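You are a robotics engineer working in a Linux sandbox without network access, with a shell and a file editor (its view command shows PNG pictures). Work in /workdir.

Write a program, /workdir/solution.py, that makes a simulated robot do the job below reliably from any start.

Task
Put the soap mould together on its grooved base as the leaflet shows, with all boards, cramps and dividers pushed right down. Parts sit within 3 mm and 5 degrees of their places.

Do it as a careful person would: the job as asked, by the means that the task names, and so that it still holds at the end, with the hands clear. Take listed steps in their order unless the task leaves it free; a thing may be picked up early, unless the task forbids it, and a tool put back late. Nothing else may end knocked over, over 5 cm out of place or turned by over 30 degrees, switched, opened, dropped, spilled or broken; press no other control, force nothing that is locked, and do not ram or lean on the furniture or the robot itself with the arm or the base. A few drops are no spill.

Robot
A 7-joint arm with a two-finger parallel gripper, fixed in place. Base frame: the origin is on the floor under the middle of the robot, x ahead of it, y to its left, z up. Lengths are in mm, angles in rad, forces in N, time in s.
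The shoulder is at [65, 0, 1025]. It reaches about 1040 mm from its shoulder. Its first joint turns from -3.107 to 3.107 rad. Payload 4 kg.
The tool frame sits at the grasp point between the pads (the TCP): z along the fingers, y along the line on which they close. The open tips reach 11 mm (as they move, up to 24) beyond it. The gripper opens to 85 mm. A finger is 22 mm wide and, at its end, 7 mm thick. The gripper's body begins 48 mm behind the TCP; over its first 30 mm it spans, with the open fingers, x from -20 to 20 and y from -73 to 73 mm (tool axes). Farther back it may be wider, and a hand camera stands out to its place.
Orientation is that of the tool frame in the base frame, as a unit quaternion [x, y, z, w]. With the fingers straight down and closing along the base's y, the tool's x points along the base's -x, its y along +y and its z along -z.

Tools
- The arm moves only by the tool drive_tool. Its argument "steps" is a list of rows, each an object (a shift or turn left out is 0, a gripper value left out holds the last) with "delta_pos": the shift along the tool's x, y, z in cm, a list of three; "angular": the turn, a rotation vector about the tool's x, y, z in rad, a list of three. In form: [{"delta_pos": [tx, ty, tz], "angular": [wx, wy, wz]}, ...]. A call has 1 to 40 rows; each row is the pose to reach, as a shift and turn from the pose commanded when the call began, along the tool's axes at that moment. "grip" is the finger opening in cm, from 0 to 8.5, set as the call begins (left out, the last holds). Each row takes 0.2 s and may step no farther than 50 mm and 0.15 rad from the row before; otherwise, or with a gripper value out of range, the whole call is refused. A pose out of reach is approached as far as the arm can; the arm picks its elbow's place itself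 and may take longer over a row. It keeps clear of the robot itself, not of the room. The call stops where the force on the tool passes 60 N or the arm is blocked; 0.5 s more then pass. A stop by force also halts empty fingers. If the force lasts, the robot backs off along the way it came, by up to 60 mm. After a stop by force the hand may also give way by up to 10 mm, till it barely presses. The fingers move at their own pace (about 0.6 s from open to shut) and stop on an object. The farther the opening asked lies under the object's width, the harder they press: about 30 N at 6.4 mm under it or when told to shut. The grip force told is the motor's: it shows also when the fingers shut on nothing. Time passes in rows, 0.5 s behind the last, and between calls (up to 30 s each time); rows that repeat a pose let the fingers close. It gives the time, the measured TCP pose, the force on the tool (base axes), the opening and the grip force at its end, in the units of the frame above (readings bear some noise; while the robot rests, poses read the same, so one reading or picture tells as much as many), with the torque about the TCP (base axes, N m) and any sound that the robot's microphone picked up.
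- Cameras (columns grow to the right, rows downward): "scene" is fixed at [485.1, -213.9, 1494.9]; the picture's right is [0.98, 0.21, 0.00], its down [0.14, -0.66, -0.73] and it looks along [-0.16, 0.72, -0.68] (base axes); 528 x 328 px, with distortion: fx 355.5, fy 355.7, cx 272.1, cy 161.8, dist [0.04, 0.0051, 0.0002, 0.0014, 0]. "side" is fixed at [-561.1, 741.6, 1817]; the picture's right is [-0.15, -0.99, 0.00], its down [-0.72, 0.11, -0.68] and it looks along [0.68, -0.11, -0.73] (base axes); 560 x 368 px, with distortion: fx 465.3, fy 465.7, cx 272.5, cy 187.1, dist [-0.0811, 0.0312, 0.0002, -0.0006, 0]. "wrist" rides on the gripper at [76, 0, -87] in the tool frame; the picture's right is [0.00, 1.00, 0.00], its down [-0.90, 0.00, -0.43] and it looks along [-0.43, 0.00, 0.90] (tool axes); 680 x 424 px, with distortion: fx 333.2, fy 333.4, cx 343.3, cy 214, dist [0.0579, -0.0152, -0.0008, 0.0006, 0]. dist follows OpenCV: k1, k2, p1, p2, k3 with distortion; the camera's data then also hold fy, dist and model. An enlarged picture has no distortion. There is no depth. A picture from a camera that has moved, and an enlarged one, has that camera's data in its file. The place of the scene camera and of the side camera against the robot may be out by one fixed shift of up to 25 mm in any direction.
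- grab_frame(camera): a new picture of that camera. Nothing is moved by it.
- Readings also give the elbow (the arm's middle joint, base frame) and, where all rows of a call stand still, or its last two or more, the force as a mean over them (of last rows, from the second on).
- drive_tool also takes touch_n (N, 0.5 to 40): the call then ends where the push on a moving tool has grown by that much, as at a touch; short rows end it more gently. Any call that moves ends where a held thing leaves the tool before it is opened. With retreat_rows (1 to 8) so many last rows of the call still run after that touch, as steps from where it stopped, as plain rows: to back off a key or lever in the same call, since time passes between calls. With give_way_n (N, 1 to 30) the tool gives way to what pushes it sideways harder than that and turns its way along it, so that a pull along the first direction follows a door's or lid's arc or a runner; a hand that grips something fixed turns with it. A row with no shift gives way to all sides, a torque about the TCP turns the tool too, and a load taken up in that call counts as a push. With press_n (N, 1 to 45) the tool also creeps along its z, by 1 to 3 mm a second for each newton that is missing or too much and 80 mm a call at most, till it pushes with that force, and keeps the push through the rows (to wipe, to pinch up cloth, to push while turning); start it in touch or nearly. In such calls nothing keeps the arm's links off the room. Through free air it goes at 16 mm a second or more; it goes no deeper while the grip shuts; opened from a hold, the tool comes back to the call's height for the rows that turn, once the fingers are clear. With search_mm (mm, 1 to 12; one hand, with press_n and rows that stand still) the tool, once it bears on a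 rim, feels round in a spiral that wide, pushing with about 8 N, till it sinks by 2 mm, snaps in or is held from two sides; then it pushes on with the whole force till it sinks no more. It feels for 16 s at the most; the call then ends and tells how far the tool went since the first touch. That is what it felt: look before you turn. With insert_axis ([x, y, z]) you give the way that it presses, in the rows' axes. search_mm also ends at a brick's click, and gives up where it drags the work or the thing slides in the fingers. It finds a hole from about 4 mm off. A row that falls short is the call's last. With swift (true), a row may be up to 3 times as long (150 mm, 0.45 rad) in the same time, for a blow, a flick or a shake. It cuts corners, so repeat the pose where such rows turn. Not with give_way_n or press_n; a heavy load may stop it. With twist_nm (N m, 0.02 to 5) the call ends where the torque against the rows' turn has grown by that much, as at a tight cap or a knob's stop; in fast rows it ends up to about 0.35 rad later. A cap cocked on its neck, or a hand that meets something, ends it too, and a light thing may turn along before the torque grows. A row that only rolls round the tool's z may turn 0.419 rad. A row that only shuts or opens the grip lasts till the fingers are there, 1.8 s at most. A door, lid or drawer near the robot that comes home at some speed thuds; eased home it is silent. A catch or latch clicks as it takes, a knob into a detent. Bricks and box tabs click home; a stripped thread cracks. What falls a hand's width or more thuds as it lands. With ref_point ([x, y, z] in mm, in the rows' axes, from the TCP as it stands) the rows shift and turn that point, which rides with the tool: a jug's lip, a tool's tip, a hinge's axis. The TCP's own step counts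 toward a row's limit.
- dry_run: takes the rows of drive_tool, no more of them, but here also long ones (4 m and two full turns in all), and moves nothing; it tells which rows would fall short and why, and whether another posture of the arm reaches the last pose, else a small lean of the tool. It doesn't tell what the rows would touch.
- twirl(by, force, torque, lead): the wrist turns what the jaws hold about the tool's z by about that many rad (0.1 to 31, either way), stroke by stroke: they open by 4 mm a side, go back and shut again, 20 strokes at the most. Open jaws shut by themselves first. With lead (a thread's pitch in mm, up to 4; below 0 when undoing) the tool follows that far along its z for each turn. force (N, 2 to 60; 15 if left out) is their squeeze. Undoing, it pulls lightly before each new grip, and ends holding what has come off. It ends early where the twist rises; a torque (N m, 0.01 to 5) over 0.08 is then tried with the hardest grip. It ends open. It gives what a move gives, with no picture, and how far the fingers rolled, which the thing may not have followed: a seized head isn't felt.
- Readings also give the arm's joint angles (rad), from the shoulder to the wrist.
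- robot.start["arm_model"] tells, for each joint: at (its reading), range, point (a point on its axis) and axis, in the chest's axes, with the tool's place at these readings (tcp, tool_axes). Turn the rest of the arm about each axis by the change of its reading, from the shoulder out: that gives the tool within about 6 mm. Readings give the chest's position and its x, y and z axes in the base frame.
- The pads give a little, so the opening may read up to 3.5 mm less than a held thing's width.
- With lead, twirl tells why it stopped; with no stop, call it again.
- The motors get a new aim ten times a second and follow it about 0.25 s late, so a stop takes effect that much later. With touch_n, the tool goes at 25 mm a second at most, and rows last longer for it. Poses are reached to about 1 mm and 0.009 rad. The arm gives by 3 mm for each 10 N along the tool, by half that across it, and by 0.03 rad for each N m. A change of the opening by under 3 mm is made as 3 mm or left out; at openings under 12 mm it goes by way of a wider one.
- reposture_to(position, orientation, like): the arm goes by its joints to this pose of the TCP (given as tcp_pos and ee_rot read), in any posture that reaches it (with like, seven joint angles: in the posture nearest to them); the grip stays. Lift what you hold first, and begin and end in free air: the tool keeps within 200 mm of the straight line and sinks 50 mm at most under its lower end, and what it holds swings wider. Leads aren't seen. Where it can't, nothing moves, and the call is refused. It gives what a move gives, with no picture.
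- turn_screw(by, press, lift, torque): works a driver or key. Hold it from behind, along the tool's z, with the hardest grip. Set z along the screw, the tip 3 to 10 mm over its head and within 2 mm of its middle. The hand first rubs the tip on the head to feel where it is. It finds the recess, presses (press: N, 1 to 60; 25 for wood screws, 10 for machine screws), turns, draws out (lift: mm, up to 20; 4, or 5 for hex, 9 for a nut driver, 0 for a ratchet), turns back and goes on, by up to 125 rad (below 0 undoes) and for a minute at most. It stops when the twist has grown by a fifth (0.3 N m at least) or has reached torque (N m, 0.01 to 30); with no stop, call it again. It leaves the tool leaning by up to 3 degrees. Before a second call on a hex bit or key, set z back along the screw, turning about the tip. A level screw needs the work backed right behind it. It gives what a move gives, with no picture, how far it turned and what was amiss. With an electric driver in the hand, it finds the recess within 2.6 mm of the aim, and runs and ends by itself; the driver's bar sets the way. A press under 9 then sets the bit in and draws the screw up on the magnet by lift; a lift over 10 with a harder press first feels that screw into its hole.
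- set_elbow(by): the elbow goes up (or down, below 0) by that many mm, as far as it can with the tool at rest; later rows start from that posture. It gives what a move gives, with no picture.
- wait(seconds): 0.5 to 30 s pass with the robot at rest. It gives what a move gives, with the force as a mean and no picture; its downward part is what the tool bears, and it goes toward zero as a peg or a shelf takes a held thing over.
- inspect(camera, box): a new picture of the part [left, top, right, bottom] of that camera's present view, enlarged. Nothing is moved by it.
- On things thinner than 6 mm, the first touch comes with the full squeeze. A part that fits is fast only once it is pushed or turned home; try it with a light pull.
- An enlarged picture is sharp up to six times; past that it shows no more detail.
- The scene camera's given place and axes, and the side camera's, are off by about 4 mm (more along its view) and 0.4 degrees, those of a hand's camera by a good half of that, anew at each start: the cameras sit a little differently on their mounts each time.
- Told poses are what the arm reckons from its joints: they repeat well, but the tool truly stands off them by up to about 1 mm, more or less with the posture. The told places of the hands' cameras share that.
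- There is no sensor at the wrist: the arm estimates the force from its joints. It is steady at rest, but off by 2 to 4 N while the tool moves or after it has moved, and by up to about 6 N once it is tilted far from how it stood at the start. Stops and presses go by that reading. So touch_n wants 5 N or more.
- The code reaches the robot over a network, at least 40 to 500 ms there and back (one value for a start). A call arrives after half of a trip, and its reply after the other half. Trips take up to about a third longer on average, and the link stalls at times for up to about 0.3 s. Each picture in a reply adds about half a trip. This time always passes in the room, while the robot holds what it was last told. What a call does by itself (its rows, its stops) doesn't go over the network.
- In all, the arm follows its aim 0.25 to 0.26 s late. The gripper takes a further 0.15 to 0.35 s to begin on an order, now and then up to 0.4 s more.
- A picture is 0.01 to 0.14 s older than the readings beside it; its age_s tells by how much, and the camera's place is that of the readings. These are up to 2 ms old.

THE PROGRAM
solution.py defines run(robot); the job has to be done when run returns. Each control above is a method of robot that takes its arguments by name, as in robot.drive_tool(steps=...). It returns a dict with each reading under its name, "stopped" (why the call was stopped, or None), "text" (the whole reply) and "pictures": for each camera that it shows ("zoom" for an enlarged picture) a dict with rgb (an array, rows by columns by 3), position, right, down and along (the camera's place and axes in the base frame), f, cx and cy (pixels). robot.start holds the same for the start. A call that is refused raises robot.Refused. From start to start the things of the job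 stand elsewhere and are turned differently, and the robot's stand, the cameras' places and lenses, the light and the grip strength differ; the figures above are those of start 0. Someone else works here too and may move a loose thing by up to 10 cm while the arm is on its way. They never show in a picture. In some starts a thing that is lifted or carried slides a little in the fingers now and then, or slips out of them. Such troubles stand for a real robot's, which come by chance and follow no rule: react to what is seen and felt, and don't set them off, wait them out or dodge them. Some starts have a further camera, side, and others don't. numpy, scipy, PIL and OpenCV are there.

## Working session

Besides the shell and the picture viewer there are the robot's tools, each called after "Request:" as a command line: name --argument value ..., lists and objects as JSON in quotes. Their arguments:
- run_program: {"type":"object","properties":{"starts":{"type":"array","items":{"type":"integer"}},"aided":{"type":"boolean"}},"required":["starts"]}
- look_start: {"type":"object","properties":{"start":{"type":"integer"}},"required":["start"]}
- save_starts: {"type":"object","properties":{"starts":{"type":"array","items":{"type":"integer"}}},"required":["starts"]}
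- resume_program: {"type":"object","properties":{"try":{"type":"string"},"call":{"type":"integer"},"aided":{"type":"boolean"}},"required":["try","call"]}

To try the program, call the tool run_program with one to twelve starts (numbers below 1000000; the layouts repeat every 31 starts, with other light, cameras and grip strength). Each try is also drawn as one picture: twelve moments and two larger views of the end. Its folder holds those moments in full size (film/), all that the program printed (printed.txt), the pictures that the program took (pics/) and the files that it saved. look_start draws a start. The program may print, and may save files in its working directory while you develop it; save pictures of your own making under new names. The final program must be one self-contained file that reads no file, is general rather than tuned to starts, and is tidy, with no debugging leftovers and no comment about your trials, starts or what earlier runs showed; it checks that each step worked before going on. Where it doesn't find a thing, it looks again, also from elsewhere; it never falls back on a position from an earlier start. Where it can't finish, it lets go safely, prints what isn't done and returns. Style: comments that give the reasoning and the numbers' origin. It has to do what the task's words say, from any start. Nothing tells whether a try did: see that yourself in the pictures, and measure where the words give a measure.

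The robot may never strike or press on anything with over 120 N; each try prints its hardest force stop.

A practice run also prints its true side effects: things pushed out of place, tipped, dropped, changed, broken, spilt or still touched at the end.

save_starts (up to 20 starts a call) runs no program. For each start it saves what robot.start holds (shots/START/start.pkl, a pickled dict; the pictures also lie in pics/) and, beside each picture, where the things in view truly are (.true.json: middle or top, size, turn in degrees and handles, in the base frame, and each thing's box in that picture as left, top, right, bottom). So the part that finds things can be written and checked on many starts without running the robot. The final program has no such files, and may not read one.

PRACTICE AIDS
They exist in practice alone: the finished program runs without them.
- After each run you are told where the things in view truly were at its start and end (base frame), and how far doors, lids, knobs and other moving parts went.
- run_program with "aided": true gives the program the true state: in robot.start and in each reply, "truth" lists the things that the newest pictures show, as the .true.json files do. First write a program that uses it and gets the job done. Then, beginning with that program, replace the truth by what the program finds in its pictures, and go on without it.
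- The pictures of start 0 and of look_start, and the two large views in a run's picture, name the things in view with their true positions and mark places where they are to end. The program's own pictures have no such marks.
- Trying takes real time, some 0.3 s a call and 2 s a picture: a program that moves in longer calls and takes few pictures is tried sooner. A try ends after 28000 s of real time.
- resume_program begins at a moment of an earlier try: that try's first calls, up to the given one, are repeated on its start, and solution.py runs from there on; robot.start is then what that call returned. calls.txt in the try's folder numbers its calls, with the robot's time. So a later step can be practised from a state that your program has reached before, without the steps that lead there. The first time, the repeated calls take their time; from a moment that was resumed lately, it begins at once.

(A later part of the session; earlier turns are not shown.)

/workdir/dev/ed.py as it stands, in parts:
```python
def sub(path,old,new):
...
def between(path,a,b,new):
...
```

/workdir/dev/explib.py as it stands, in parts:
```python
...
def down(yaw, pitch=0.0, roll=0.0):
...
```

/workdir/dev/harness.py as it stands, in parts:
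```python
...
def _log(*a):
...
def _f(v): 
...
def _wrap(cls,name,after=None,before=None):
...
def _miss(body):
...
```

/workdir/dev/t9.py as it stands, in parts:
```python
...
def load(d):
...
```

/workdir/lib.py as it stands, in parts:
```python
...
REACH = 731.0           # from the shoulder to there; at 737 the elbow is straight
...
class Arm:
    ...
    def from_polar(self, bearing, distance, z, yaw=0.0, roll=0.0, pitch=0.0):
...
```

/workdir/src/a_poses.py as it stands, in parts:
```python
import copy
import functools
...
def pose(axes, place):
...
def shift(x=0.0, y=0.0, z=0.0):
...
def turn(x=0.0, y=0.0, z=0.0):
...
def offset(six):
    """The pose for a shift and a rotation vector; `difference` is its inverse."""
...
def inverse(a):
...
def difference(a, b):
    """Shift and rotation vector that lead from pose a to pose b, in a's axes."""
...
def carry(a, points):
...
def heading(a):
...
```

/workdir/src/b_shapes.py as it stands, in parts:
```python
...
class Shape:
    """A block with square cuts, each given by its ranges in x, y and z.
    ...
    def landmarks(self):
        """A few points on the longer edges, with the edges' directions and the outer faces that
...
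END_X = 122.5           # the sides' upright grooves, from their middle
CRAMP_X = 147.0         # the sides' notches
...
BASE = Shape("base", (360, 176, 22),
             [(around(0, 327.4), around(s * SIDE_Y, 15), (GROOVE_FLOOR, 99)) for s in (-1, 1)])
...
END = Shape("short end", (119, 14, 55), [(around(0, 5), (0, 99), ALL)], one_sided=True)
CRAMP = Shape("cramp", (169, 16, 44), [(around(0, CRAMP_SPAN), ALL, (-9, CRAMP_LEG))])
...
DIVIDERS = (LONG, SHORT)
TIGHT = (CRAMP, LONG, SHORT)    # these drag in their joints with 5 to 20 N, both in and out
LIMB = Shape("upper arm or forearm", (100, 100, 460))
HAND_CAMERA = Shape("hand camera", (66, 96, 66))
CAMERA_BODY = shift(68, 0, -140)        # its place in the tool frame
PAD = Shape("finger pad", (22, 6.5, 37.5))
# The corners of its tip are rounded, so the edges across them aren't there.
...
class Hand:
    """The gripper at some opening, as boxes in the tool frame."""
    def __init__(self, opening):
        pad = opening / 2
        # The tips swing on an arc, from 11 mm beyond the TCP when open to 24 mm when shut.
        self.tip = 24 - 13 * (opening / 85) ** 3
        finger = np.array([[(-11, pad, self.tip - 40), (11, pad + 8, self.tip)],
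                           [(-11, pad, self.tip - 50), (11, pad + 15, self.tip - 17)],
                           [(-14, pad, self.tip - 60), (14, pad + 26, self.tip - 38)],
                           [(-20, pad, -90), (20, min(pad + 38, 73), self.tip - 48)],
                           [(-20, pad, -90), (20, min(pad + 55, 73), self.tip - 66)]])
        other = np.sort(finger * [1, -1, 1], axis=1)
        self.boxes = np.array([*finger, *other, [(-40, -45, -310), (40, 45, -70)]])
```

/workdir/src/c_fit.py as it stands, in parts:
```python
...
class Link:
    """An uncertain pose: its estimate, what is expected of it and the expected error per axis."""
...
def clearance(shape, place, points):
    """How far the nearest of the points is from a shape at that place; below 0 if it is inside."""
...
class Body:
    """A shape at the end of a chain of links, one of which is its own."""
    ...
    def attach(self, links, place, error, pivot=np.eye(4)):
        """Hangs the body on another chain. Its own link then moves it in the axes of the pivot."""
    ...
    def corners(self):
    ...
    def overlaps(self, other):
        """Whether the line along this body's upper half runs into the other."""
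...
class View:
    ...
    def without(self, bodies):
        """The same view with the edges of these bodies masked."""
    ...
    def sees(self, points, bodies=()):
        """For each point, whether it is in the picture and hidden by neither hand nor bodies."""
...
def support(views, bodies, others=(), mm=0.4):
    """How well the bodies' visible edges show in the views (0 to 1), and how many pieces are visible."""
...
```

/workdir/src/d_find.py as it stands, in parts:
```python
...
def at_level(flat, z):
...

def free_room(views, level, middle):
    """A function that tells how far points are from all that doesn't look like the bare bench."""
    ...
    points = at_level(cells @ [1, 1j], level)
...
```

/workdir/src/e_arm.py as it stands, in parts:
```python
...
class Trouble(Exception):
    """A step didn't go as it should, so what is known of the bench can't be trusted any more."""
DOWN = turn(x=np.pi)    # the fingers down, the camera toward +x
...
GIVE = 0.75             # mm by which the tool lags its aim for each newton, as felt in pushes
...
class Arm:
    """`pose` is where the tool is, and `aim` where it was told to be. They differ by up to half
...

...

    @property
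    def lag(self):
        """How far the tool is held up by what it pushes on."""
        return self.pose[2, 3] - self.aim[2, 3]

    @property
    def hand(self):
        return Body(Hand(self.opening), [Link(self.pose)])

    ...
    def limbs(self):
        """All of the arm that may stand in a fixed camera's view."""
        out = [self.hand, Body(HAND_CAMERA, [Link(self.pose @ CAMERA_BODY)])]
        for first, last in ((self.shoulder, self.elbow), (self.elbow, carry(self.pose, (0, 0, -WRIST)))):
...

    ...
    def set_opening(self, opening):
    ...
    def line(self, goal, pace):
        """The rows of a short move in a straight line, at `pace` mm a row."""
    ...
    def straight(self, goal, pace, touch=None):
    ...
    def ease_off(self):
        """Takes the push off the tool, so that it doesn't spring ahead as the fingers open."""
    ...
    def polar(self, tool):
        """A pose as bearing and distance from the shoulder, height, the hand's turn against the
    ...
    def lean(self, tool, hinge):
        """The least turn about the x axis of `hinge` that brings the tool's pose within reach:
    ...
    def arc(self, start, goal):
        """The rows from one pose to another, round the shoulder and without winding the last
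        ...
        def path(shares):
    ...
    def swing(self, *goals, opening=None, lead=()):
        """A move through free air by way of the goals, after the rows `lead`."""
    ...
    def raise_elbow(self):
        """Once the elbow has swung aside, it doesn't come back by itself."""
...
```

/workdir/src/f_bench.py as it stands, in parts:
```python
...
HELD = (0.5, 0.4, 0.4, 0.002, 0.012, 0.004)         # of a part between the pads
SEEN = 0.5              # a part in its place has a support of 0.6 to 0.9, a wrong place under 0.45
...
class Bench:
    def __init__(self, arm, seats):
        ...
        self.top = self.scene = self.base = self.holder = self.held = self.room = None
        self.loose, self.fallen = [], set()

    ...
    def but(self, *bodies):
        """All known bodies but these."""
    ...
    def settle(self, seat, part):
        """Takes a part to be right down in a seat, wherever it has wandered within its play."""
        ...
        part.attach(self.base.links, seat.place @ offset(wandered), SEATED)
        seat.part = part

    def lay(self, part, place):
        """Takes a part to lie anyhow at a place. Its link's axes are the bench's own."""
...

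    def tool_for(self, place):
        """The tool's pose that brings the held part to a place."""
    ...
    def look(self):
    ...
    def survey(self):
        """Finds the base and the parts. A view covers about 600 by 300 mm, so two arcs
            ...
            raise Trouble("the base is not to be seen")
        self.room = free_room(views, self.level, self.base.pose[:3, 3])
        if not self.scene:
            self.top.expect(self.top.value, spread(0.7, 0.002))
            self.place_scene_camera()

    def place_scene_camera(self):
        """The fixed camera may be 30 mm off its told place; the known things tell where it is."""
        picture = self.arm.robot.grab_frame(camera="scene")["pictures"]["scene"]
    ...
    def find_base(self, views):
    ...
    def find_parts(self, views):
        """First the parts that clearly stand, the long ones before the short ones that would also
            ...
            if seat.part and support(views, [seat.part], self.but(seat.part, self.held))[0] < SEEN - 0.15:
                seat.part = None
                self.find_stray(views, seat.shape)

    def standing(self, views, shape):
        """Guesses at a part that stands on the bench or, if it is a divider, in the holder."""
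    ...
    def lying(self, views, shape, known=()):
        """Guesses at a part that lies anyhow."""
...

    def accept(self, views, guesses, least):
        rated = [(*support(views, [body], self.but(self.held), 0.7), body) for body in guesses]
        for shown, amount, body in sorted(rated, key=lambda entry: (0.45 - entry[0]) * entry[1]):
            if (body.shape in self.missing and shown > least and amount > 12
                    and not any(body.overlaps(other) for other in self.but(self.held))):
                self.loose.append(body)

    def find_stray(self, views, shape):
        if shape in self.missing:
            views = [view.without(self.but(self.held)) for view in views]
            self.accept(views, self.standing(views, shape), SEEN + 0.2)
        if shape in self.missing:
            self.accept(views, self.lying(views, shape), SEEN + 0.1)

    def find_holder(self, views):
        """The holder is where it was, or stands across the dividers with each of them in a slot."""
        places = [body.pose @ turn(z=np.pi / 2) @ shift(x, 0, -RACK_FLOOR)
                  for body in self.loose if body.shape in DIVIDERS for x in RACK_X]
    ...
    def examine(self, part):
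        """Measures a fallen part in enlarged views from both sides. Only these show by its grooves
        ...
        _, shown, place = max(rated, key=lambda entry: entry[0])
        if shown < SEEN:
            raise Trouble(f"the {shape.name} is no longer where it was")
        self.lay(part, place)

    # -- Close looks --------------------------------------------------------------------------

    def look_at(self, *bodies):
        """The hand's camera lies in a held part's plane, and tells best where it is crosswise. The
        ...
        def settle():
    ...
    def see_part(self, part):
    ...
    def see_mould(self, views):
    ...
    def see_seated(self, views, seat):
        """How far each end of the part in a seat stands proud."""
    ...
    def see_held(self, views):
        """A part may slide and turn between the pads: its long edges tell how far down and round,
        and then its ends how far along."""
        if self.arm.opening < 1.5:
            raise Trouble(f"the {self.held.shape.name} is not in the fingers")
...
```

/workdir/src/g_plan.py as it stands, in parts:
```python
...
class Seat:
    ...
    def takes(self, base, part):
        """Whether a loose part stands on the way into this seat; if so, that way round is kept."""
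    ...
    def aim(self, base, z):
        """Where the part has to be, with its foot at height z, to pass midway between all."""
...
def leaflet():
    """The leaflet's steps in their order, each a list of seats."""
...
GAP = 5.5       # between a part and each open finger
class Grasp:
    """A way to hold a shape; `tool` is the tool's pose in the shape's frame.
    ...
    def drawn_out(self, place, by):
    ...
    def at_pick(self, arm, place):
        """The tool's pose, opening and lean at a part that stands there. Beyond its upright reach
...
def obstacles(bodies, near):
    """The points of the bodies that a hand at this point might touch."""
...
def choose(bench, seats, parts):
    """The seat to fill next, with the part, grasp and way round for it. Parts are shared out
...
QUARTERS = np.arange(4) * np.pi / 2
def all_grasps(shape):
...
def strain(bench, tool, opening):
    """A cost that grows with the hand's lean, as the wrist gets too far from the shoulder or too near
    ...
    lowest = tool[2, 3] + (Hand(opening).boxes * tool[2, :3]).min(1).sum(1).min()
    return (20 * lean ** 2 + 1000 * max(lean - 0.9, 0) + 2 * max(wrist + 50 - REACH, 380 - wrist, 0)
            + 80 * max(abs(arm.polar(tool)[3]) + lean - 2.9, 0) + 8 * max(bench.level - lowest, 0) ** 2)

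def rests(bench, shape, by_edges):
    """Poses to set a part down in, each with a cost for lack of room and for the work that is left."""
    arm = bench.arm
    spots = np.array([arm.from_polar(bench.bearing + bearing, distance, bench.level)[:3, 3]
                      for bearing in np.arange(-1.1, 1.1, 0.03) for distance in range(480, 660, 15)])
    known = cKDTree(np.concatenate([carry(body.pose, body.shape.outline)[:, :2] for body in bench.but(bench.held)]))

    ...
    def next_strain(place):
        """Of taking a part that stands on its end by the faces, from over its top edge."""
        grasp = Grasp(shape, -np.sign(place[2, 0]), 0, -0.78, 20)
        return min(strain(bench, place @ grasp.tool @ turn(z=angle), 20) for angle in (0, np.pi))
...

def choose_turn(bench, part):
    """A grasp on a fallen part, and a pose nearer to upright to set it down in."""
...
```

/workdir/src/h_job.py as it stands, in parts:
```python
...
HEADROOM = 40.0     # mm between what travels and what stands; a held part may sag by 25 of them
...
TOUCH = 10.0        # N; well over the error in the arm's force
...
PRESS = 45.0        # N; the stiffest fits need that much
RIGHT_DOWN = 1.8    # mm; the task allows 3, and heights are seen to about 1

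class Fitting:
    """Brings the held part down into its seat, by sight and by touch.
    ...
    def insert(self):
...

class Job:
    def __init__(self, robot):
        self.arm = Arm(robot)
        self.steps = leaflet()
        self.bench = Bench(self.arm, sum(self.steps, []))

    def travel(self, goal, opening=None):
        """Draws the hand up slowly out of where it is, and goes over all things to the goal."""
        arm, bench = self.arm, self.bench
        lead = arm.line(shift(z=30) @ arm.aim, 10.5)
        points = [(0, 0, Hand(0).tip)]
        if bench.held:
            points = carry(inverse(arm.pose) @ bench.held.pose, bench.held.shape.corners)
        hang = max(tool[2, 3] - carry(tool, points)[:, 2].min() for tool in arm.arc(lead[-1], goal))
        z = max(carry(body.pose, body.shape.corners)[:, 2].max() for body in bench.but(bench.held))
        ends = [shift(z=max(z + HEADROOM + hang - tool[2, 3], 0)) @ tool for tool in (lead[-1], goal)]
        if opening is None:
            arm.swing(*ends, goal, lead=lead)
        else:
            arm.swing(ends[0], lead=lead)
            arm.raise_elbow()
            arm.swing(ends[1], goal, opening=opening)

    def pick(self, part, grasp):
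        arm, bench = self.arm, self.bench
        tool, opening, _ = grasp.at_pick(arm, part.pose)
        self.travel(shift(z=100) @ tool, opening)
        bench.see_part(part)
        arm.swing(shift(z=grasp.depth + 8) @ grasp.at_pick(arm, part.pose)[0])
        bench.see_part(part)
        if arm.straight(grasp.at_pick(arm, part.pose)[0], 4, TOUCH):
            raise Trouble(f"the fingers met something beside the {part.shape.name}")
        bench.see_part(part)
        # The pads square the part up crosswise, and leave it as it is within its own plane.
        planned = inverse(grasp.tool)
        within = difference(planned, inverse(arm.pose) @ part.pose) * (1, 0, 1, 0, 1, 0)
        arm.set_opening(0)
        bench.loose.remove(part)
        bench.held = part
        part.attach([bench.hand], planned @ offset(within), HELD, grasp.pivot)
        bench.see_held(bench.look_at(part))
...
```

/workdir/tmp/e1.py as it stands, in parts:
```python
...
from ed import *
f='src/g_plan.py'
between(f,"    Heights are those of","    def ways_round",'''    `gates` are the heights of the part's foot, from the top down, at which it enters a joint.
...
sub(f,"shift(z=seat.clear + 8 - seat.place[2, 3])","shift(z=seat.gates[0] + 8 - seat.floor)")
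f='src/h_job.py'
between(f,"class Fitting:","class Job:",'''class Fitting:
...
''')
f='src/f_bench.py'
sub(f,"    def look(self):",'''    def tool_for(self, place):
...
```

```bash
cd /workdir && cat dev/harness.py; cat build.sh devbuild.sh lg.sh; cat dev/t9.py; cat tmp/exp3.py; cat dev/ed.py dev/show.py
```

```text
# ======== dev harness (not part of the final program) ========
import pickle as _pk, traceback as _tb, time as _time
_LOG=open('log.txt','w'); _REC=[]; _ST={'t':0.0,'n':0}; _FITS=[]
def _log(*a):
    print('%4d %6.1f'%(_ST['n'],_ST['t']),*a,file=_LOG,flush=True)
def _f(v): 
    v=np.asarray(v,float)
    if v.shape==(6,): return '[%.2f %.2f %.2f|%.0f %.0f %.0f]'%(*v[:3],*v[3:]*1000)
    return '['+' '.join('%.1f'%x for x in v)+']'
class _Robot:
    def __init__(s,r):
        s._r=r; s.start=dict(r.start); s.Refused=r.Refused
        if 'arm_model' not in s.start or 'scene' not in s.start.get('pictures',{}):
            s.start.update(r.wait(seconds=0.5)); s.start.setdefault('arm_model',{'point':[[60,0,0],[60,0,0]]})
            s.start['pictures']={c:s.grab_frame(camera=c)['pictures'][c] for c in ('scene','wrist')}
    def __getattr__(s,name):
        fn=getattr(s._r,name)
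        def call(**kw):
            r=fn(**kw); _ST['n']+=1; _ST['t']=r.get('time_s',_ST['t'])
            _REC.append((name,kw,{k:(v if k!='pictures' else {c:{a:b for a,b in p.items() if a!='rgb'} for c,p in v.items()}) for k,v in r.items()}))
            if r.get('truth'): _ST['truth']=r['truth']
            if 'tcp_pos' in r:
                extra=[l for l in r['text'].split('\n') if l and l.split(':')[0] not in r and not l.startswith('joints allow')]+[str(r[k]) for k in r if 'sound' in k or 'heard' in k]
                st=kw.get('steps'); d=_f(np.r_[np.array(st[-1]['delta_pos'])*10,st[-1]['angular']])+'x%d'%len(st) if st else ''
                _log('   ',name[:5],d,{k:round(v,1) if isinstance(v,float) else v for k,v in kw.items() if k not in('steps','insert_axis')} or '','F',_f(r['ft_force']),'M',r['moment'],'w',r['grip_width'],(r['stopped'] or '')[:60],*[e[:150] for e in extra if e!=r['stopped']])
            return r
        return call
def _wrap(cls,name,after=None,before=None):
    fn=getattr(cls,name)
    def w(self,*a,**k):
        if before: before(self,*a,**k)
        out=fn(self,*a,**k)
        if after: after(self,out,*a,**k)
        return out
    setattr(cls,name,w)
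_init=Trouble.__init__
def _ti(self,*a): _log('TROUBLE',*a); _ST.setdefault('troubles',[]).append('%d:%s'%(_ST['n'],a[0].replace('the arm stopped (stopped in ','').replace('the ','')[:40])); _init(self,*a)
Trouble.__init__=_ti
def _tracked(b,out,view,bodies,*a,**k):
    s=' '.join('%.2f/%.0f'%support([v],bodies,b.but(*bodies)) for v in view); l=bodies[0].link
    _log('  track',bodies[0].shape.name,'held' if bodies[0] is b.held else '',out,s,_f(difference(_ST['before'],l.value)),'' if bodies[0] is b.held else 'top'+_f(difference(b.top.expected,b.top.value)))
    for i,v in enumerate(view): _FITS.append((_ST['n']-len(view)+1+i,v.pose,[(x.shape.name,x.pose) for x in b.but()]))
_wrap(Bench,'track',_tracked,lambda b,view,bodies,*a,**k:_ST.update(before=bodies[0].link.value))
_NAMES={'grooved mould base':BASE,'long mould side':SIDE,'short mould end':END,'dark wooden cramp':CRAMP,'long white divider':LONG,'short white divider':SHORT}
def _miss(body):
    c=carry(body.pose,(0,0,body.shape.height/2))
    d=[np.array(t['centre'])-c for t in _ST.get('truth',[]) if _NAMES.get(t['name']) is body.shape]
    return min(d,key=np.linalg.norm) if d else None
def _held(b,out,*a):
    x,y=_miss(b.held),_miss(b.base)
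    if x is not None and y is not None:
        e=(x-y)@b.held.pose[:3,:3]; _log('  track truth-est',_f(e),'BAD' if abs(e).max()>1.6 else 'True')
_wrap(Bench,'see_held',_held)
def _surveyed(b,out,*a,**k):
    _log('SURVEY level %.1f'%b.level,'mount',_f(difference(b.mount.expected,b.mount.value)),[(x.shape.name,x.pose[:3,3].round().tolist(),round(np.degrees(heading(x.pose)))) for x in b.but(b.held,*b.seated)],'seated',len(b.seated))
_wrap(Bench,'survey',_surveyed)
_wrap(Job,'pick',before=lambda j,part,g:_log('PICK',part.shape.name,_f(part.pose[:3,3]),'x',g.x,'pitch %.2f'%g.pitch,'depth',g.depth,'roll %.2f'%g.at_pick(j.arm,part.pose)[2]))
def _seats(j): return ' '.join(_f(difference(j.bench.base.pose@s.place,s.part.pose)) for st in j.steps for s in st if s.part)
_wrap(Job,'put',None,lambda j,seat,*a:_log('PUT',seat.shape.name,_f(seat.place[:3,3])))
def _proud(b,out,views,seat):
    x,y=_miss(seat.part),_miss(b.base)
    _log(' proud',seat.shape.name,_f(out),'%.2f'%support(views,[seat.part],b.but(seat.part))[0],'truth-est %.1f'%(x-y)[2] if x is not None and y is not None else '')
    if out.max()>RIGHT_DOWN: _ST.setdefault('troubles',[]).append('%d:proud %s'%(_ST['n'],seat.shape.name[-7:]))
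_wrap(Bench,'see_seated',_proud)
def _where(j,z):
    m=carry(inverse(j.aim(z))@j.part.pose,j.part.shape.feet)-j.part.shape.feet
    return 'x %.1f y %.1f %.1f z %.1f %.1f'%(m[0,0],*m[:,1],*m[:,2])
_wrap(Fitting,'line_up',lambda j,out,z:_log(' lined %.0f'%z,_where(j,z)))
def _sunk(j,out,z):
    _log(' sunk %.0f'%z,_where(j,z),'F',_f(j.arm.force@j.part.pose[:3,:3]),'lag %.1f'%j.arm.lag,'' if out else 'MISS')
    if not out: _ST.setdefault('troubles',[]).append('%d:%s@%.0f'%(_ST['n'],j.part.shape.name[-7:],z))
_wrap(Fitting,'sink',_sunk)
_wrap(Bench,'place_scene_camera',lambda b,out:_log('SCENE',_f(difference(b.scene.links[1].expected,b.scene.links[1].value))))
_wrap(Job,'__init__',lambda j,*a:_ST.update(job=j))
_run=run
def run(robot):
    t=_time.time()
    try: _run(_Robot(robot))
    except Exception: print(_tb.format_exc()[-160:]); _log(_tb.format_exc())
    finally:
        _pk.dump((robot.start,_REC,_FITS),open('rec.pkl','wb'))
        print('real %.0f s'%(_time.time()-t),_ST.get('troubles',''))
#!/bin/bash
# concatenates src/*.py into $1 (default lib.py)
cd /workdir
out=${1:-lib.py}
cat src/[0-9a-z]_*.py > $out
python3 - "$out" <<'PY'
import sys
p=sys.argv[1]; s=open(p).read().rstrip()+"\n"; open(p,'w').write(s); compile(s,p,'exec')
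PY
#!/bin/bash
cd /workdir; ./build.sh && cat lib.py dev/harness.py > solution.py
#!/bin/bash
# lg.sh run from to [all]: compact log
if [ -z "$4" ]; then f='track.*True'; else f='^$'; fi
awk -v a=$2 -v b=$3 '$1>=a && $1<=b' /workdir/runs/$1/log.txt | grep -v "$f" | sed -E 's/ M \[[^]]*\]//; s/\.00//g; s/: the force on the tool changed.*//; s/ +/ /g; s/-0([] |])/0\1/g' | cut -c1-${W:-150}
# offline: survey + turn planner on saved states
from viz import *
import time,types,lib
S={s.name:s for s in (BASE,SIDE,END,CRAMP,LONG,SHORT,HOLDER)}
def load(d):
    st=pickle.load(open('runs/%s/state.pkl'%d,'rb')); start,REC,_=pickle.load(open('runs/%s/rec.pkl'%d,'rb'))
    truth={}
    for name,kw,r in REC[-30:]:
        for t in r.get('truth') or []:
            if t['name'] in SH: truth[tuple(np.round(np.array(t['centre'])/4))]=(SH[t['name']][0],np.array(t['centre']))
    arm=Arm(types.SimpleNamespace(start=start)); b=Bench(arm,sum(leaflet(),[])); b.mount.value=st['mount']; b.top=Link(st['top'],spread(.7,.002)); b.scene=True
    b.base=b.stand(BASE,st['bodies'][0][1])
    n=int(open('runs/%s/printed.txt'%d).read().split('seat ')[-1][0])
    for seat in b.seats[:n]:
        if n==1: seat=min(b.seats[:2],key=lambda s:min(np.linalg.norm(c-carry(b.base.pose@s.place,SIDE.middle)) for _,c in truth.values()))
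        b.settle(seat,Body(seat.shape,[Link(b.base.pose@seat.place)]))
    views=[View(P,[Link(hand,POSTURE),b.mount],[Body(Hand(85),[Link(hand)])]) for P,_,hand in st['views']][:8]
    return b,views,truth
def desc(b,g,place):
    t=place@g.tool; p=b.arm.polar(t); return 'd %.0f yaw %.1f tilt %.2f %.2f strain %.0f'%(p[1],p[3],p[4],p[5],strain(b,t,g.width+11))
if __name__=='__main__':
  for d in sys.argv[1:]:
    b,views,truth=load(d); t=time.time(); assert b.find_base(views); b.find_parts(views); b.room=free_room(views,b.level,b.base.pose[:3,3])
    print(d,'%.1f s'%(time.time()-t),'missing',[s.name for s in b.missing],[(x.shape.name[-7:],x in b.fallen,int(min(np.linalg.norm(c-carry(x.pose,x.shape.middle)) for s,c in truth.values() if s is x.shape))) for x in b.loose if x in b.fallen or min(np.linalg.norm(c-carry(x.pose,x.shape.middle)) for s,c in truth.values() if s is x.shape)>2])
    for part in b.loose:
        keep=part.pose
        for k in range(3):
            if part.upright: break
            t=time.time(); c,g,place=choose_turn(b,part)
            print('   ',part.shape.name[-7:],np.round(part.pose[2,:3],2),'%.1fs cost %.0f'%(time.time()-t,c),'edges' if g.by_edges else 'faces','x %.0f p %.2f dep %.0f w %.0f |'%(g.x,g.pitch,g.depth,g.width),desc(b,g,part.pose),'|',desc(b,g,place))
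            b.lay(part,place)
        if k: b.lay(part,keep)

# ---- practice only: drops parts on the way, to collect pictures of fallen parts
_rng=np.random.default_rng()
def _assemble(self):
    arm,bench=self.arm,self.bench
    bench.survey()
    n_seat=int(_rng.choice([0,1,2,2,4,6,7,7])); n_drop={0:2,1:1,2:3,4:2,6:2,7:3}[n_seat]
    print('seat',n_seat)
    seats=sum(self.steps,[])
    for k in range(n_seat+n_drop):
        open_=[s for s in seats if s.shape is seats[k].shape and not s.part]
        try:
            seat,part,grasp,seat.place=choose(bench,open_)
            self.pick(part,grasp)
        except Trouble:
            if k<n_seat: raise
            break
        if k<n_seat:
            self.put(seat,grasp); self.inspect([seat]); continue
        place=bench.base.pose@seat.place@shift(z=seat.gates[0]+HEADROOM-seat.floor)
        drive=arm.drive; state={'done':False}; u=_rng.uniform(0.15,1.3)
        def dropping(goals,opening=None,**kw):
            if state['done']: return
            i=max(int(u*len(goals)),3); drive(goals[:i]); drive((goals[i:]+goals[-1:]*4)[:4],part.shape.width+12); state['done']=True
            _log('DROPPED',part.shape.name,'%.2f'%u)
        arm.drive=dropping
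        try: self.travel(bench.tool_for(place))
        except Trouble: pass
        arm.drive=drive; bench.held=None
    arm.swing(shift(z=120)@arm.pose)
    _log('FINAL'); _tour=bench.tour; allv=[]
    def tour(st):
        v=_tour(st); allv.extend(v); return v
    bench.tour=tour
    bench.survey()
    bench.enlarge(bench.scene,carry(bench.base.pose,[(-400,-200,0),(400,200,0),(-400,200,0),(400,-200,0)]),6)
    del bench.tour; r=arm.robot; arm.robot=None; del arm.drive
    _pk.dump(dict(top=bench.top.value,mount=bench.mount.value,scene=bench.scene.pose,bodies=[(b.shape.name,b.pose) for b in bench.but()],missing=[s.name for s in bench.missing],views=[(v.picture,v.pose,v.links[0].value) for v in allv]),open('state.pkl','wb'))
Job.assemble=_assemble
def sub(path,old,new):
    path='/workdir/'+path
    s=open(path).read(); assert s.count(old)==1,(path,old,s.count(old)); open(path,'w').write(s.replace(old,new))
def between(path,a,b,new):
    path='/workdir/'+path
    s=open(path).read(); assert s.count(a)==1,(path,a,s.count(a)); i=s.index(a); j=s.index(b,i) if b else len(s); open(path,'w').write(s[:i]+new+s[j:])
# python3 dev/show.py run_dir cols scale call...   : overlays of the fitted state at those calls
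from viz import *
import glob,json,os
d=sys.argv[1]; start,REC,FITS=pickle.load(open(d+'/rec.pkl','rb'))
S={s.name:s for s in (BASE,SIDE,END,CRAMP,LONG,SHORT,HOLDER)}
FILES=sorted([f for f in glob.glob(d+'/pics/*.png') if '/000_' not in f],key=lambda f:int(os.path.basename(f).split('_')[0]))
def picture(n):
    c,P=list(REC[n-1][2]['pictures'].items())[0]; P=dict(P)
    P['rgb']=cv2.imread(FILES[sum(1 for r in REC[:n] if r[2].get('pictures'))-1])[...,::-1]; return P
ims=[]
if os.path.exists('tmp/a.png'): os.remove('tmp/a.png')
for n in map(int,sys.argv[4:]):
    while not REC[n-1][2].get('pictures'): n-=1
    f=[x for x in FITS if x[0]==n]
    v=View(picture(n),[Link(f[-1][1] if f else camera_pose(picture(n)),POSTURE)])
    im=draw(v,[Body(S[a],[Link(p,POSTURE)]) for a,p in (f[-1][2] if f else [])],scale=float(sys.argv[3]),col=(255,255,0))
    cv2.putText(im,str(n),(5,20),0,0.7,(0,255,255),2); ims.append(im)
mont(ims,'tmp/a.png',int(sys.argv[2]))
```

```bash
cd /workdir && cat > tmp/e2.py <<'EOF'
import sys; sys.path.insert(0,'dev')
from ed import *
# camera box merged into the hand
sub('src/b_shapes.py','''HAND_CAMERA = Shape("hand camera", (66, 96, 66))
CAMERA_BODY = shift(68, 0, -140)        # its place in the tool frame
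''','')
sub('src/b_shapes.py','''        self.boxes = np.array([*finger, *other, [(-40, -45, -310), (40, 45, -70)]])''',
'''        body, camera = [(-40, -45, -310), (40, 45, -70)], [(35, -48, -173), (101, 48, -100)]
        self.boxes = np.array([*finger, *other, body, camera])''')
sub('src/e_arm.py','''        out = [self.hand, Body(HAND_CAMERA, [Link(self.pose @ CAMERA_BODY)])]''','''        out = [self.hand]''')
sub('src/e_arm.py','''    @property
    def hand(self):''','''    @property
    def empty(self):
        """Whether the fingers are shut on nothing; on a divider they read 2.5 mm or more."""
        return self.opening < 1.5

    @property
    def hand(self):''')
sub('src/f_bench.py','if self.arm.opening < 1.5:','if self.arm.empty:')
sub('src/f_bench.py','''    def tool_for(self, place):''','''    def take(self, part, grasp):
        """Takes a part to be held. The pads square it up crosswise, and leave it as it is between them."""
        planned = inverse(grasp.tool) @ grasp.pivot
        within = difference(planned, inverse(self.hand.value) @ part.pose @ grasp.pivot) * (1, 0, 1, 0, 1, 0)
        part.attach([self.hand], planned @ offset(within) @ inverse(grasp.pivot), HELD, grasp.pivot)
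        self.loose.remove(part)
        self.held = part

    def seat_under(self, part):
        """The open seat that a part has already entered, if any."""
        seats = (seat for seat in self.seats if seat.shape is part.shape and not seat.part)
        return next((seat for seat in seats if seat.takes(self.base, part)), None)

    def tool_for(self, place):''')
sub('src/f_bench.py','''            self.place_scene_camera()

''','''            self.place_scene_camera()
        self.loose = [part for part in self.loose if part not in self.fallen or self.examine(part)]

''')
sub('src/f_bench.py','''        if shown < SEEN:
            raise Trouble(f"the {shape.name} is no longer where it was")
        self.lay(part, place)
''','''        self.lay(part, place)
        return shown > SEEN
''')
sub('src/g_plan.py','Grasp(shape, -np.sign(place[2, 0]), 0, -0.78, 20)','Grasp(shape, np.sign(place[2, 0]), 0, -0.78, 20)')
between('src/g_plan.py','def choose_turn(bench, part):',None,'''def hardship(bench, part, grasp, place):
    """The cost of holding a part in some place: the arm's strain, and the lack of room for the hand."""
    opening = grasp.width + 2 * GAP
    tools = [grasp.drawn_out(place, by) @ place @ grasp.tool for by in (0, grasp.depth + 20)]
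    total = strain(bench, tools[0], opening)
    if total < 400:
        hand, others = Hand(opening), bench.but(part)
        points = obstacles(others, tools[0][:3, 3])
        room = min(clearance(hand, tool, points) for tool in tools)
        tips = carry(tools[0], [(x, y * (opening / 2 + 4), hand.tip) for x in (-11, 11) for y in (-1, 1)])
        sunk = min(clearance(body.shape, body.pose, tips) for body in others)
        total += 3 * max(4 - room, 0) ** 2 + 8 * min(sunk, 0) ** 2
    return total


def choose_rest(bench, part, picks):
    """The best of some grasps, each given with its cost so far, and a pose to set the part down in."""
    places = {by_edges: list(rests(bench, part, by_edges)) for by_edges in {grasp.by_edges for _, grasp in picks}}
    least, best = np.inf, None
    for first, grasp in sorted(picks, key=lambda pick: pick[0]):
        for left, place in places[grasp.by_edges]:
            if first + left < least and (place @ grasp.tool)[2, 2] < -0.3:
                total = first + left + hardship(bench, part, grasp, place)
                if total < least:
                    least, best = total, (grasp, place)
    bench.least = least
    if not best:
        raise Trouble(f"the {part.shape.name} lies where it can't be taken")
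    return best


def choose_turn(bench, part):
    """A grasp on a fallen part, and a pose nearer to upright to set it down in."""
    ways = [grasp for grasp in all_grasps(part.shape) if (part.pose @ grasp.tool)[2, 2] < -0.3
            and clearance(Hand(grasp.width + 2 * GAP), grasp.tool, part.shape.outline) > 3]
    return choose_rest(bench, part, [(grasp.cost + hardship(bench, part, grasp, part.pose), grasp) for grasp in ways])


''')
sub('src/g_plan.py','def rests(bench, shape, by_edges):','def rests(bench, part, by_edges):')
sub('src/g_plan.py','''    arm = bench.arm
    spots =''','''    arm, shape = bench.arm, part.shape
    spots =''')
sub('src/g_plan.py','for body in bench.but(bench.held)]))','for body in bench.but(part)]))')
sub('src/g_plan.py','< 170]','< 220]')
between('src/h_job.py','class Job:',None,'''class Job:
    def __init__(self, robot):
        self.arm = Arm(robot)
        self.steps = leaflet()
        self.bench = Bench(self.arm, sum(self.steps, []))
        self.grasp = None       # on a part that has been found to be held and may have been lifted

    def travel(self, goal, opening=None):
        """Draws the hand up slowly out of where it is, and goes over all things to the goal."""
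        arm, bench = self.arm, self.bench
        lead = arm.line(shift(z=30) @ arm.aim, 10.5)
        points = [(0, 0, Hand(0).tip)]
        if bench.held:
            points = carry(inverse(bench.hand.value), bench.held.corners)
        hang = max(tool[2, 3] - carry(tool, points)[:, 2].min() for tool in arm.arc(lead[-1], goal))
        ends = [shift(z=max(bench.highest + HEADROOM + hang - tool[2, 3], 0)) @ tool for tool in (lead[-1], goal)]
        if opening is None:
            arm.swing(*ends, goal, lead=lead)
        else:
            arm.swing(ends[0], lead=lead)
            arm.raise_elbow()
            arm.swing(ends[1], goal, opening=opening)

    def pick(self, part, grasp):
        arm, bench = self.arm, self.bench

        def tool(off):
            return grasp.drawn_out(part.pose, off) @ grasp.at_pick(arm, part.pose)[0]

        self.travel(shift(z=50) @ tool(grasp.depth + 22), grasp.at_pick(arm, part.pose)[1])
        bench.see_part(part)
        arm.swing(tool(grasp.depth + 8))
        bench.see_part(part)
        if arm.straight(tool(0), 4, TOUCH):
            raise Trouble(f"the fingers met something beside the {part.shape.name}")
        bench.see_part(part)
        arm.set_opening(0)
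        bench.take(part, grasp)
        bench.see_held(bench.look_at(part))
        self.grasp = grasp

    def let_go(self):
        """Opens the fingers on a part that rests on something, and tells where it does."""
        arm, bench = self.arm, self.bench
        arm.ease_off()
        bench.look()
        part, bench.held, self.grasp = bench.held, None, None
        bench.loose.append(bench.lay(part, part.pose))
        arm.set_opening(arm.opening + 1 + 2 * GAP)
        return part

    def draw_back(self):
        self.arm.straight(self.arm.pose @ shift(z=-45), 8)

    def set_down(self, place):
        """Lowers the held part into a pose till it touches, and lets go."""
        arm, bench, part = self.arm, self.bench, self.bench.held
        over = shift(z=bench.level + 140 - carry(place, part.shape.corners)[:, 2].min()) @ place
        self.travel(bench.tool_for(over))
        for _ in range(2):
            with contextlib.suppress(Trouble):      # it has to go down, however it hangs
                bench.see_held(bench.look_at(part))
            arm.straight(bench.tool_for(over), 12)
        if not (arm.straight(shift(z=-132) @ arm.aim, 5, TOUCH) or arm.straight(shift(z=-40) @ arm.aim, 1.5, 6)):
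            raise Trouble(f"the {part.shape.name} doesn't touch the bench")
        if arm.empty:
            raise Trouble(f"the {part.shape.name} is not in the fingers")
        self.let_go()
        self.draw_back()

    def put(self, seat):
        arm, bench = self.arm, self.bench
        entered = seat.takes(bench.base, bench.held)
        fitting = Fitting(bench, seat, self.grasp)
        if not entered:
            self.travel(bench.tool_for(fitting.aim(seat.gates[0] + HEADROOM)))
        fitting.insert()
        part = self.let_go()
        if part.shape in TIGHT:
            self.press(seat, part)
        else:
            bench.settle(seat, part)
            arm.straight(shift(z=70) @ arm.aim, 12)

    def press(self, seat, part, toward=0.0):
        """Pushes a part right down with the tips of the shut fingers, set aslant on its top at
        some share of the way from its middle toward its end."""
        arm, over = self.arm, shift(*carry(part.pose, (toward * part.shape.length / 2, 0, part.shape.height + 12)))
        self.bench.settle(seat, part)
        yaw = heading(arm.pose) - 0.5 * np.sign(arm.joints[6])
        tool = over @ turn(z=yaw) @ DOWN @ shift(z=-Hand(0).tip)
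        tool = arm.lean(tool, over @ turn(z=arm.polar(tool)[0] + np.pi / 2))[1] @ tool
        if arm.pose[2, 3] < tool[2, 3]:
            arm.straight(shift(z=tool[2, 3] - arm.pose[2, 3]) @ arm.aim, 10)
        arm.swing(tool, opening=0)
        way = over[2, 3] - part.pose[2, 3] - part.shape.height
        arm.straight(shift(z=-way - GIVE * PRESS) @ arm.aim, 5, touch=40)
        arm.straight(shift(z=30) @ tool, 15)

    def inspect(self, seats):
        """Sees that the parts in these seats are right down, and presses any that isn't."""
        bench = self.bench
        for _ in range(2 + len(seats)):
            views = bench.look_at(*[seat.part for seat in seats])
            bench.see_mould(views)
            proud = {seat: bench.see_seated(views, seat) for seat in seats}
            seat = max(seats, key=lambda seat: proud[seat].max())
            ends = proud[seat]
            if ends.max() < RIGHT_DOWN:
                return
            self.press(seat, seat.part, 0.7 * np.clip((ends[0] - ends[1]) / ends.max(), -1, 1))
        raise Trouble(f"the {seat.shape.name} doesn't stay down")

    def advance(self, seats):
        """Does the next thing toward filling these seats. A fallen part comes first, since it may
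        lie in the others' way."""
        bench, shape = self.bench, seats[0].shape
        parts = [part for part in bench.loose if part.shape is shape]
        parts = [part for part in parts if part in bench.fallen][:1] or parts
        if not parts:
            raise Trouble(f"a {shape.name} is not to be found")
        part, seat = parts[0], bench.seat_under(parts[0])
        if not part.upright:
            grasp, place = choose_turn(bench, part)
            self.pick(part, grasp)
            return self.set_down(place)
        if seat and carry(inverse(bench.base.pose) @ part.pose, shape.feet)[:, 2].max() < seat.gates[-1] - 2:
            self.press(seat, part)
        else:
            seat, part, grasp, seat.place = choose(bench, [seat] if seat else seats, parts)
            self.pick(part, grasp)
            self.put(seat)
        self.inspect([seat])

    def assemble(self):
        self.bench.survey()
        for step in self.steps:
            while seats := [seat for seat in step if not seat.part]:
                self.advance(seats)
        self.inspect(self.bench.seats)

    def free_hand(self):
        """Leaves a held part where it rests or sticks; one that hangs free is set down."""
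        arm, bench = self.arm, self.bench
        if arm.empty:
            bench.held = self.grasp = None
        if bench.held:
            bench.look()
            if self.grasp and not bench.seat_under(bench.held):
                return self.set_down(choose_rest(bench, bench.held, [(0, self.grasp)])[1])
            self.let_go()
        self.draw_back()

    def work(self):
        for attempt in range(ATTEMPTS):
            try:
                if attempt:
                    self.free_hand()
                self.assemble()
                break
            except (Trouble, self.arm.robot.Refused) as trouble:
                self.note(trouble)
        self.arm.swing(shift(z=100) @ self.arm.pose)

    def note(self, trouble):
        pass


def run(robot):
    Job(robot).work()
''')
sub('src/h_job.py','''RIGHT_DOWN = 1.8 ''','''ATTEMPTS = 8
RIGHT_DOWN = 1.8 ''')
sub('src/a_poses.py','import copy','import contextlib\nimport copy')
sub('src/f_bench.py','''        seat.part = part

    def lay''','''        seat.part, self.loose = part, [other for other in self.loose if other is not part]

    def lay''')
sub('dev/harness.py','''_wrap(Job,'__init__',''','''_wrap(Job,'note',lambda j,out,t:_log('CAUGHT',type(t).__name__,t) or (isinstance(t,Trouble) or _ST.setdefault('troubles',[]).append('%d:REFUSED %s'%(_ST['n'],str(t)[:60]))))
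_wrap(Job,'set_down',None,lambda j,place:_log('SETDOWN',_f(place[:3,3]),'up',_f(place[2,:3]),'cost %.0f'%j.bench.least,'polar',_f(j.arm.polar(j.bench.tool_for(place)).tolist()+[0])) or _ST.setdefault('troubles',[]).append('%d:down%d'%(_ST['n'],abs(place[2,:3]).argmax())))
_wrap(Job,'let_go',lambda j,part:_log(' let go, up',np.round(part.pose[2,:3],3),'low %.1f'%(part.corners[:,2].min()-j.bench.level)))
_wrap(Bench,'examine',lambda b,out,part:_log('EXAMINE',part.shape.name,out,_f(part.corners.mean(0)),'up',np.round(part.pose[2,:3],2),'miss',_miss(part)))
_wrap(Job,'__init__',''')
EOF
python3 tmp/e2.py && ./build.sh && sed -i 's/c,g,place=choose_turn(b,part)/g,place=choose_turn(b,part); c=b.least/' dev/t9.py && python3 dev/t9.py 026_start{3,4,6,13,15,18}
```

```text
026_start3 6.4 s missing [] [('cramp', True, 1), ('cramp', True, 1)]
026_start4 9.1 s missing [] [('ort end', True, 1), ('ort end', True, 1), ('cramp', True, 0)]
    ort end [ 0.  1. -0.] 0.6s cost 227 edges x 0 p -0.78 dep 11 w 55 | d 776 yaw 1.8 tilt -0.00 -0.78 strain 168 | d 613 yaw 0.4 tilt 0.00 0.79 strain 13
    ort end [-1. -0.  0.] 1.3s cost 20 faces x 0 p -0.78 dep 28 w 14 | d 623 yaw 2.0 tilt -0.00 -0.78 strain 12 | d 599 yaw -0.6 tilt 0.00 0.79 strain 13
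026_start6 8.5 s missing [] [('ng side', True, 1)]
    ng side [-0.12 -0.99 -0.08] 0.6s cost 75 edges x 0 p 0.78 dep 11 w 62 | d 689 yaw 0.7 tilt 0.09 0.90 strain 16 | d 629 yaw -1.6 tilt 0.00 -0.79 strain 13
    ng side [ 1. -0. -0.] 1.0s cost 40 faces x 0 p 0.40 dep 28 w 14 | d 621 yaw -0.1 tilt -0.00 0.40 strain 3 | d 625 yaw 1.0 tilt 0.00 0.40 strain 3
    ng side [ 1. -0. -0.] 1.0s cost 40 faces x 0 p 0.40 dep 28 w 14 | d 625 yaw 1.0 tilt 0.00 0.40 strain 3 | d 625 yaw 1.0 tilt 0.00 0.40 strain 3
026_start13 3.2 s missing [] [('divider', True, 0), ('divider', True, 158)]
    divider [0.73 0.08 0.68] 1.1s cost 8 faces x 0 p 0.78 dep 28 w 4 | d 599 yaw -0.6 tilt -0.08 -0.04 strain 0 | d 629 yaw -0.3 tilt -0.00 0.78 strain 12
    divider [-0.52 -0.13 -0.84] 1.1s cost 227 faces x -38 p -0.78 dep 28 w 4 | d 728 yaw 1.2 tilt -0.14 -0.23 strain 106 | d 622 yaw 1.8 tilt 0.00 0.79 strain 64
    divider [-1. -0. -0.] 1.1s cost 20 faces x 0 p -0.78 dep 28 w 4 | d 612 yaw 1.7 tilt -0.00 -0.78 strain 12 | d 595 yaw 0.2 tilt 0.00 0.79 strain 13
026_start15 5.7 s missing ['short divider'] [('divider', True, 0), ('divider', True, 0)]
    divider [-0.23 -0.97 -0.08] 0.4s cost 75 edges x -13 p 0.78 dep 4 w 70 | d 704 yaw 0.5 tilt -0.09 0.55 strain 6 | d 635 yaw 1.8 tilt -0.00 -0.79 strain 13
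    divider [-1.  0. -0.] 0.9s cost 20 faces x 0 p 0.78 dep 28 w 4 | d 624 yaw 0.3 tilt -0.00 0.78 strain 12 | d 600 yaw 1.5 tilt -0.00 -0.79 strain 13
    divider [-0.    0.94  0.33] 0.8s cost 140 edges x -38 p 0.78 dep 4 w 70 | d 644 yaw 0.5 tilt 0.38 0.75 strain 35 | d 635 yaw 1.8 tilt -0.00 -0.79 strain 13
    divider [ 1. -0. -0.] 0.9s cost 20 faces x 0 p 0.78 dep 28 w 4 | d 624 yaw 0.3 tilt -0.00 0.78 strain 12 | d 600 yaw 1.5 tilt 0.00 -0.79 strain 13
026_start18 9.1 s missing ['short end', 'short divider'] [('divider', True, 1), ('divider', True, 154)]
    divider [-0.22 -0.98 -0.01] 0.4s cost 75 edges x -13 p 0.78 dep 4 w 70 | d 644 yaw 0.2 tilt -0.01 0.56 strain 6 | d 680 yaw 1.8 tilt -0.00 -0.79 strain 13
    divider [-1.  0. -0.] 0.8s cost 20 faces x 0 p 0.78 dep 28 w 4 | d 668 yaw 0.3 tilt -0.00 0.78 strain 12 | d 639 yaw 1.6 tilt 0.00 -0.79 strain 13
    divider [0.45 0.41 0.8 ] 0.7s cost 30 faces x 0 p -0.40 dep 28 w 4 | d 795 yaw -1.6 tilt 0.42 0.11 strain 36 | d 644 yaw 1.7 tilt 0.00 -0.40 strain 3
```

```bash
cd /workdir && cat > tmp/e3.py <<'EOF'
import sys; sys.path.insert(0,'dev')
from ed import *
between('src/d_find.py','def free_room(',None,'''def free_room(views, level, bodies):
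    """A function that tells how far points are from the bodies and from all else that doesn't look
    like the bare bench."""
    corner = bodies[0].pose[:2, 3] - 800

    def cells(points):
        return np.moveaxis(points[..., :2] - corner, -1, 0) / 10

    points = at_level((np.moveaxis(np.mgrid[:161, :161], 0, -1) * 10 + corner) @ [1, 1j], level)
    colours = np.array([np.log(cv2.blur(view.image, (5, 5)).clip(0) + 10)[view.cells(points)] for view in views])
    seen = np.array([view.sees(points) for view in views])
    colours -= np.median(colours[seen & (colours[..., 0] < colours[..., 1] + 0.05)], axis=0)
    bare = (np.ptp(colours, axis=-1) < 0.25) & (abs(colours.mean(-1) + 0.1) < 0.6)
    free = ndimage.median_filter((bare & seen).sum(0) > 0.6 * seen.sum(0), 5)       # scuffs don't count
    for body in bodies:
        free[tuple(np.rint(cells(carry(body.pose, body.shape.outline))).astype(int).clip(0, 160))] = False
    room = 10 * ndimage.distance_transform_edt(free)
    return lambda points: ndimage.map_coordinates(room, cells(points), order=1)


''')
sub('src/f_bench.py','free_room(views, self.level, self.base.pose[:3, 3])','free_room(views, self.level, self.but())')
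between('src/g_plan.py','def rests(','def hardship(','''def rests(bench, part, by_edges):
    """Poses to set a part down in, each with a cost for lack of room and for the work that is left."""
    arm, shape = bench.arm, part.shape
    spots = np.array([arm.from_polar(bench.bearing + bearing, distance, bench.level)[:3, 3]
                      for bearing in np.arange(-1.1, 1.1, 0.03) for distance in range(480, 660, 15)])

    def on_bench(lie):
        points = carry(lie, shape.landmarks[0] - shape.middle)
        room = bench.room(spots[:, None] + points).min(1).clip(0, 90)
        spot = np.argmax(room - 0.02 * np.linalg.norm(spots - arm.pose[:3, 3], axis=1))
        return 1500 / (room[spot] + 2), shift(*spots[spot]) @ shift(z=-points[:, 2].min()) @ lie @ shift(*-shape.middle)

    def left_on_end(place):
        """It has then to be taken by its faces, from over its top edge; if it stands on its end
        already, nothing is gained."""
        grasp = Grasp(shape, np.sign(place[2, 0]), 0, -0.78, 20)
        return (60 + 200 * (abs(part.pose[2, 0]) > 0.95)
                + min(strain(bench, place @ grasp.tool @ turn(z=angle), 20) for angle in (0, np.pi)))

    for yaw in bench.bearing + np.arange(12) * np.pi / 6:
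        yield on_bench(turn(z=yaw))
        for angle in QUARTERS[1::2]:
            cost, place = on_bench(turn(z=yaw) @ turn(x=angle))
            yield cost + 250, place
            if not (by_edges and shape in DIVIDERS):
                cost, place = on_bench(turn(z=yaw) @ turn(y=angle))
                yield cost + left_on_end(place), place
    if by_edges and shape in DIVIDERS:
        # A divider won't stand on its end alone, but the gap between an end board and its cramp holds it.
        gap = (END_X + END.width / 2 + CRAMP_X - CRAMP.width / 2) / 2
        for x, yaw, angle in itertools.product((gap, -gap), QUARTERS[1::2], QUARTERS[1::2]):
            place = (bench.base.pose @ shift(x, 0, BASE.height + shape.length / 2) @ turn(z=yaw) @ turn(y=angle)
                     @ shift(*-shape.middle))
            yield 20 + left_on_end(place), place


''')
sub('src/g_plan.py','2 * max(wrist + 50 - REACH, 380 - wrist, 0)','max(wrist + 50 - REACH, 400 - wrist, 0) ** 2 / 12')
sub('src/f_bench.py','''                seat.part = None
                self.find_stray(views, seat.shape)
''','''                part, seat.part = seat.part, None
                if not self.find_stray(views, seat.shape):      # it is only hidden, then
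                    seat.part = part
''')
between('src/f_bench.py','    def accept(','    def find_holder','''    def accept(self, views, guesses, least):
        """Takes the best guesses for missing parts, and tells whether there were any."""
        count = len(self.loose)
        rated = [(*support(views, [body], self.but(self.held), 0.5), body) for body in guesses]
        for shown, amount, body in sorted(rated, key=lambda entry: (0.45 - entry[0]) * entry[1]):
            self.log.append((body.shape.name, body in self.fallen, shown, amount, body))
            if (body.shape in self.missing and shown > least and amount > 12
                    and not any(body.overlaps(other) for other in self.but(self.held))):
                self.loose.append(body)
        return len(self.loose) > count

    def find_stray(self, views, shape):
        views = [view.without(self.but(self.held)) for view in views]
        return shape in self.missing and (self.accept(views, self.standing(views, shape), SEEN + 0.15)
                                          or self.accept(views, self.lying(views, shape), SEEN + 0.1))

''')
sub('src/f_bench.py','self.loose, self.fallen = [], set()','self.loose, self.fallen, self.log = [], set(), []')
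EOF
python3 tmp/e3.py && ./build.sh && sed -i 's/free_room(views,b.level,b.base.pose\[:3,3\])/free_room(views,b.level,b.but())/' dev/t9.py && cat > dev/t10.py <<'EOF'
# scores of true and false guesses
from t9 import *
import collections
for d in sys.argv[1:]:
    b,views,truth=load(d); assert b.find_base(views); b.find_parts(views)
    T=[];F=[]
    for name,fallen,shown,amount,x in b.log:
        miss=min([np.linalg.norm(c-carry(x.pose,x.shape.middle)) for s,c in truth.values() if s is x.shape]+[999])
        if x in b.loose or (miss>6 and shown>0.5 and amount>12): (T if miss<4 else F).append('%s%s%s %.2f/%.0f'%(name[-4:],'~'*fallen,'!'*(x in b.loose and miss>4),shown,amount))
    print(d,'T',T,'\n   F',F,'missing',[s.name for s in b.missing])
EOF
ls -d runs/026*; python3 dev/t10.py 026_start{3,4,6,13,15,18}
```

```text
runs/026_start1
runs/026_start10
runs/026_start13
runs/026_start15
runs/026_start18
runs/026_start19
runs/026_start3
runs/026_start4
runs/026_start6
runs/026_start9Traceback (most recent call last):
  File "/workdir/dev/t10.py", line 9, in <module>
    if x in b.loose or (miss>6 and shown>0.5 and amount>12): (T if miss<4 else F).append('%s%s%s %.2f/%.0f'%(name[-4:],'~'*fallen,'!'*(x in b.loose and miss>4),shown,amount))
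                                                                                                                                  ~~~^^~~~~~~~~~~~~~~~~~~~~~~~~
TypeError: can't multiply sequence by non-int of type 'numpy.bool'
```

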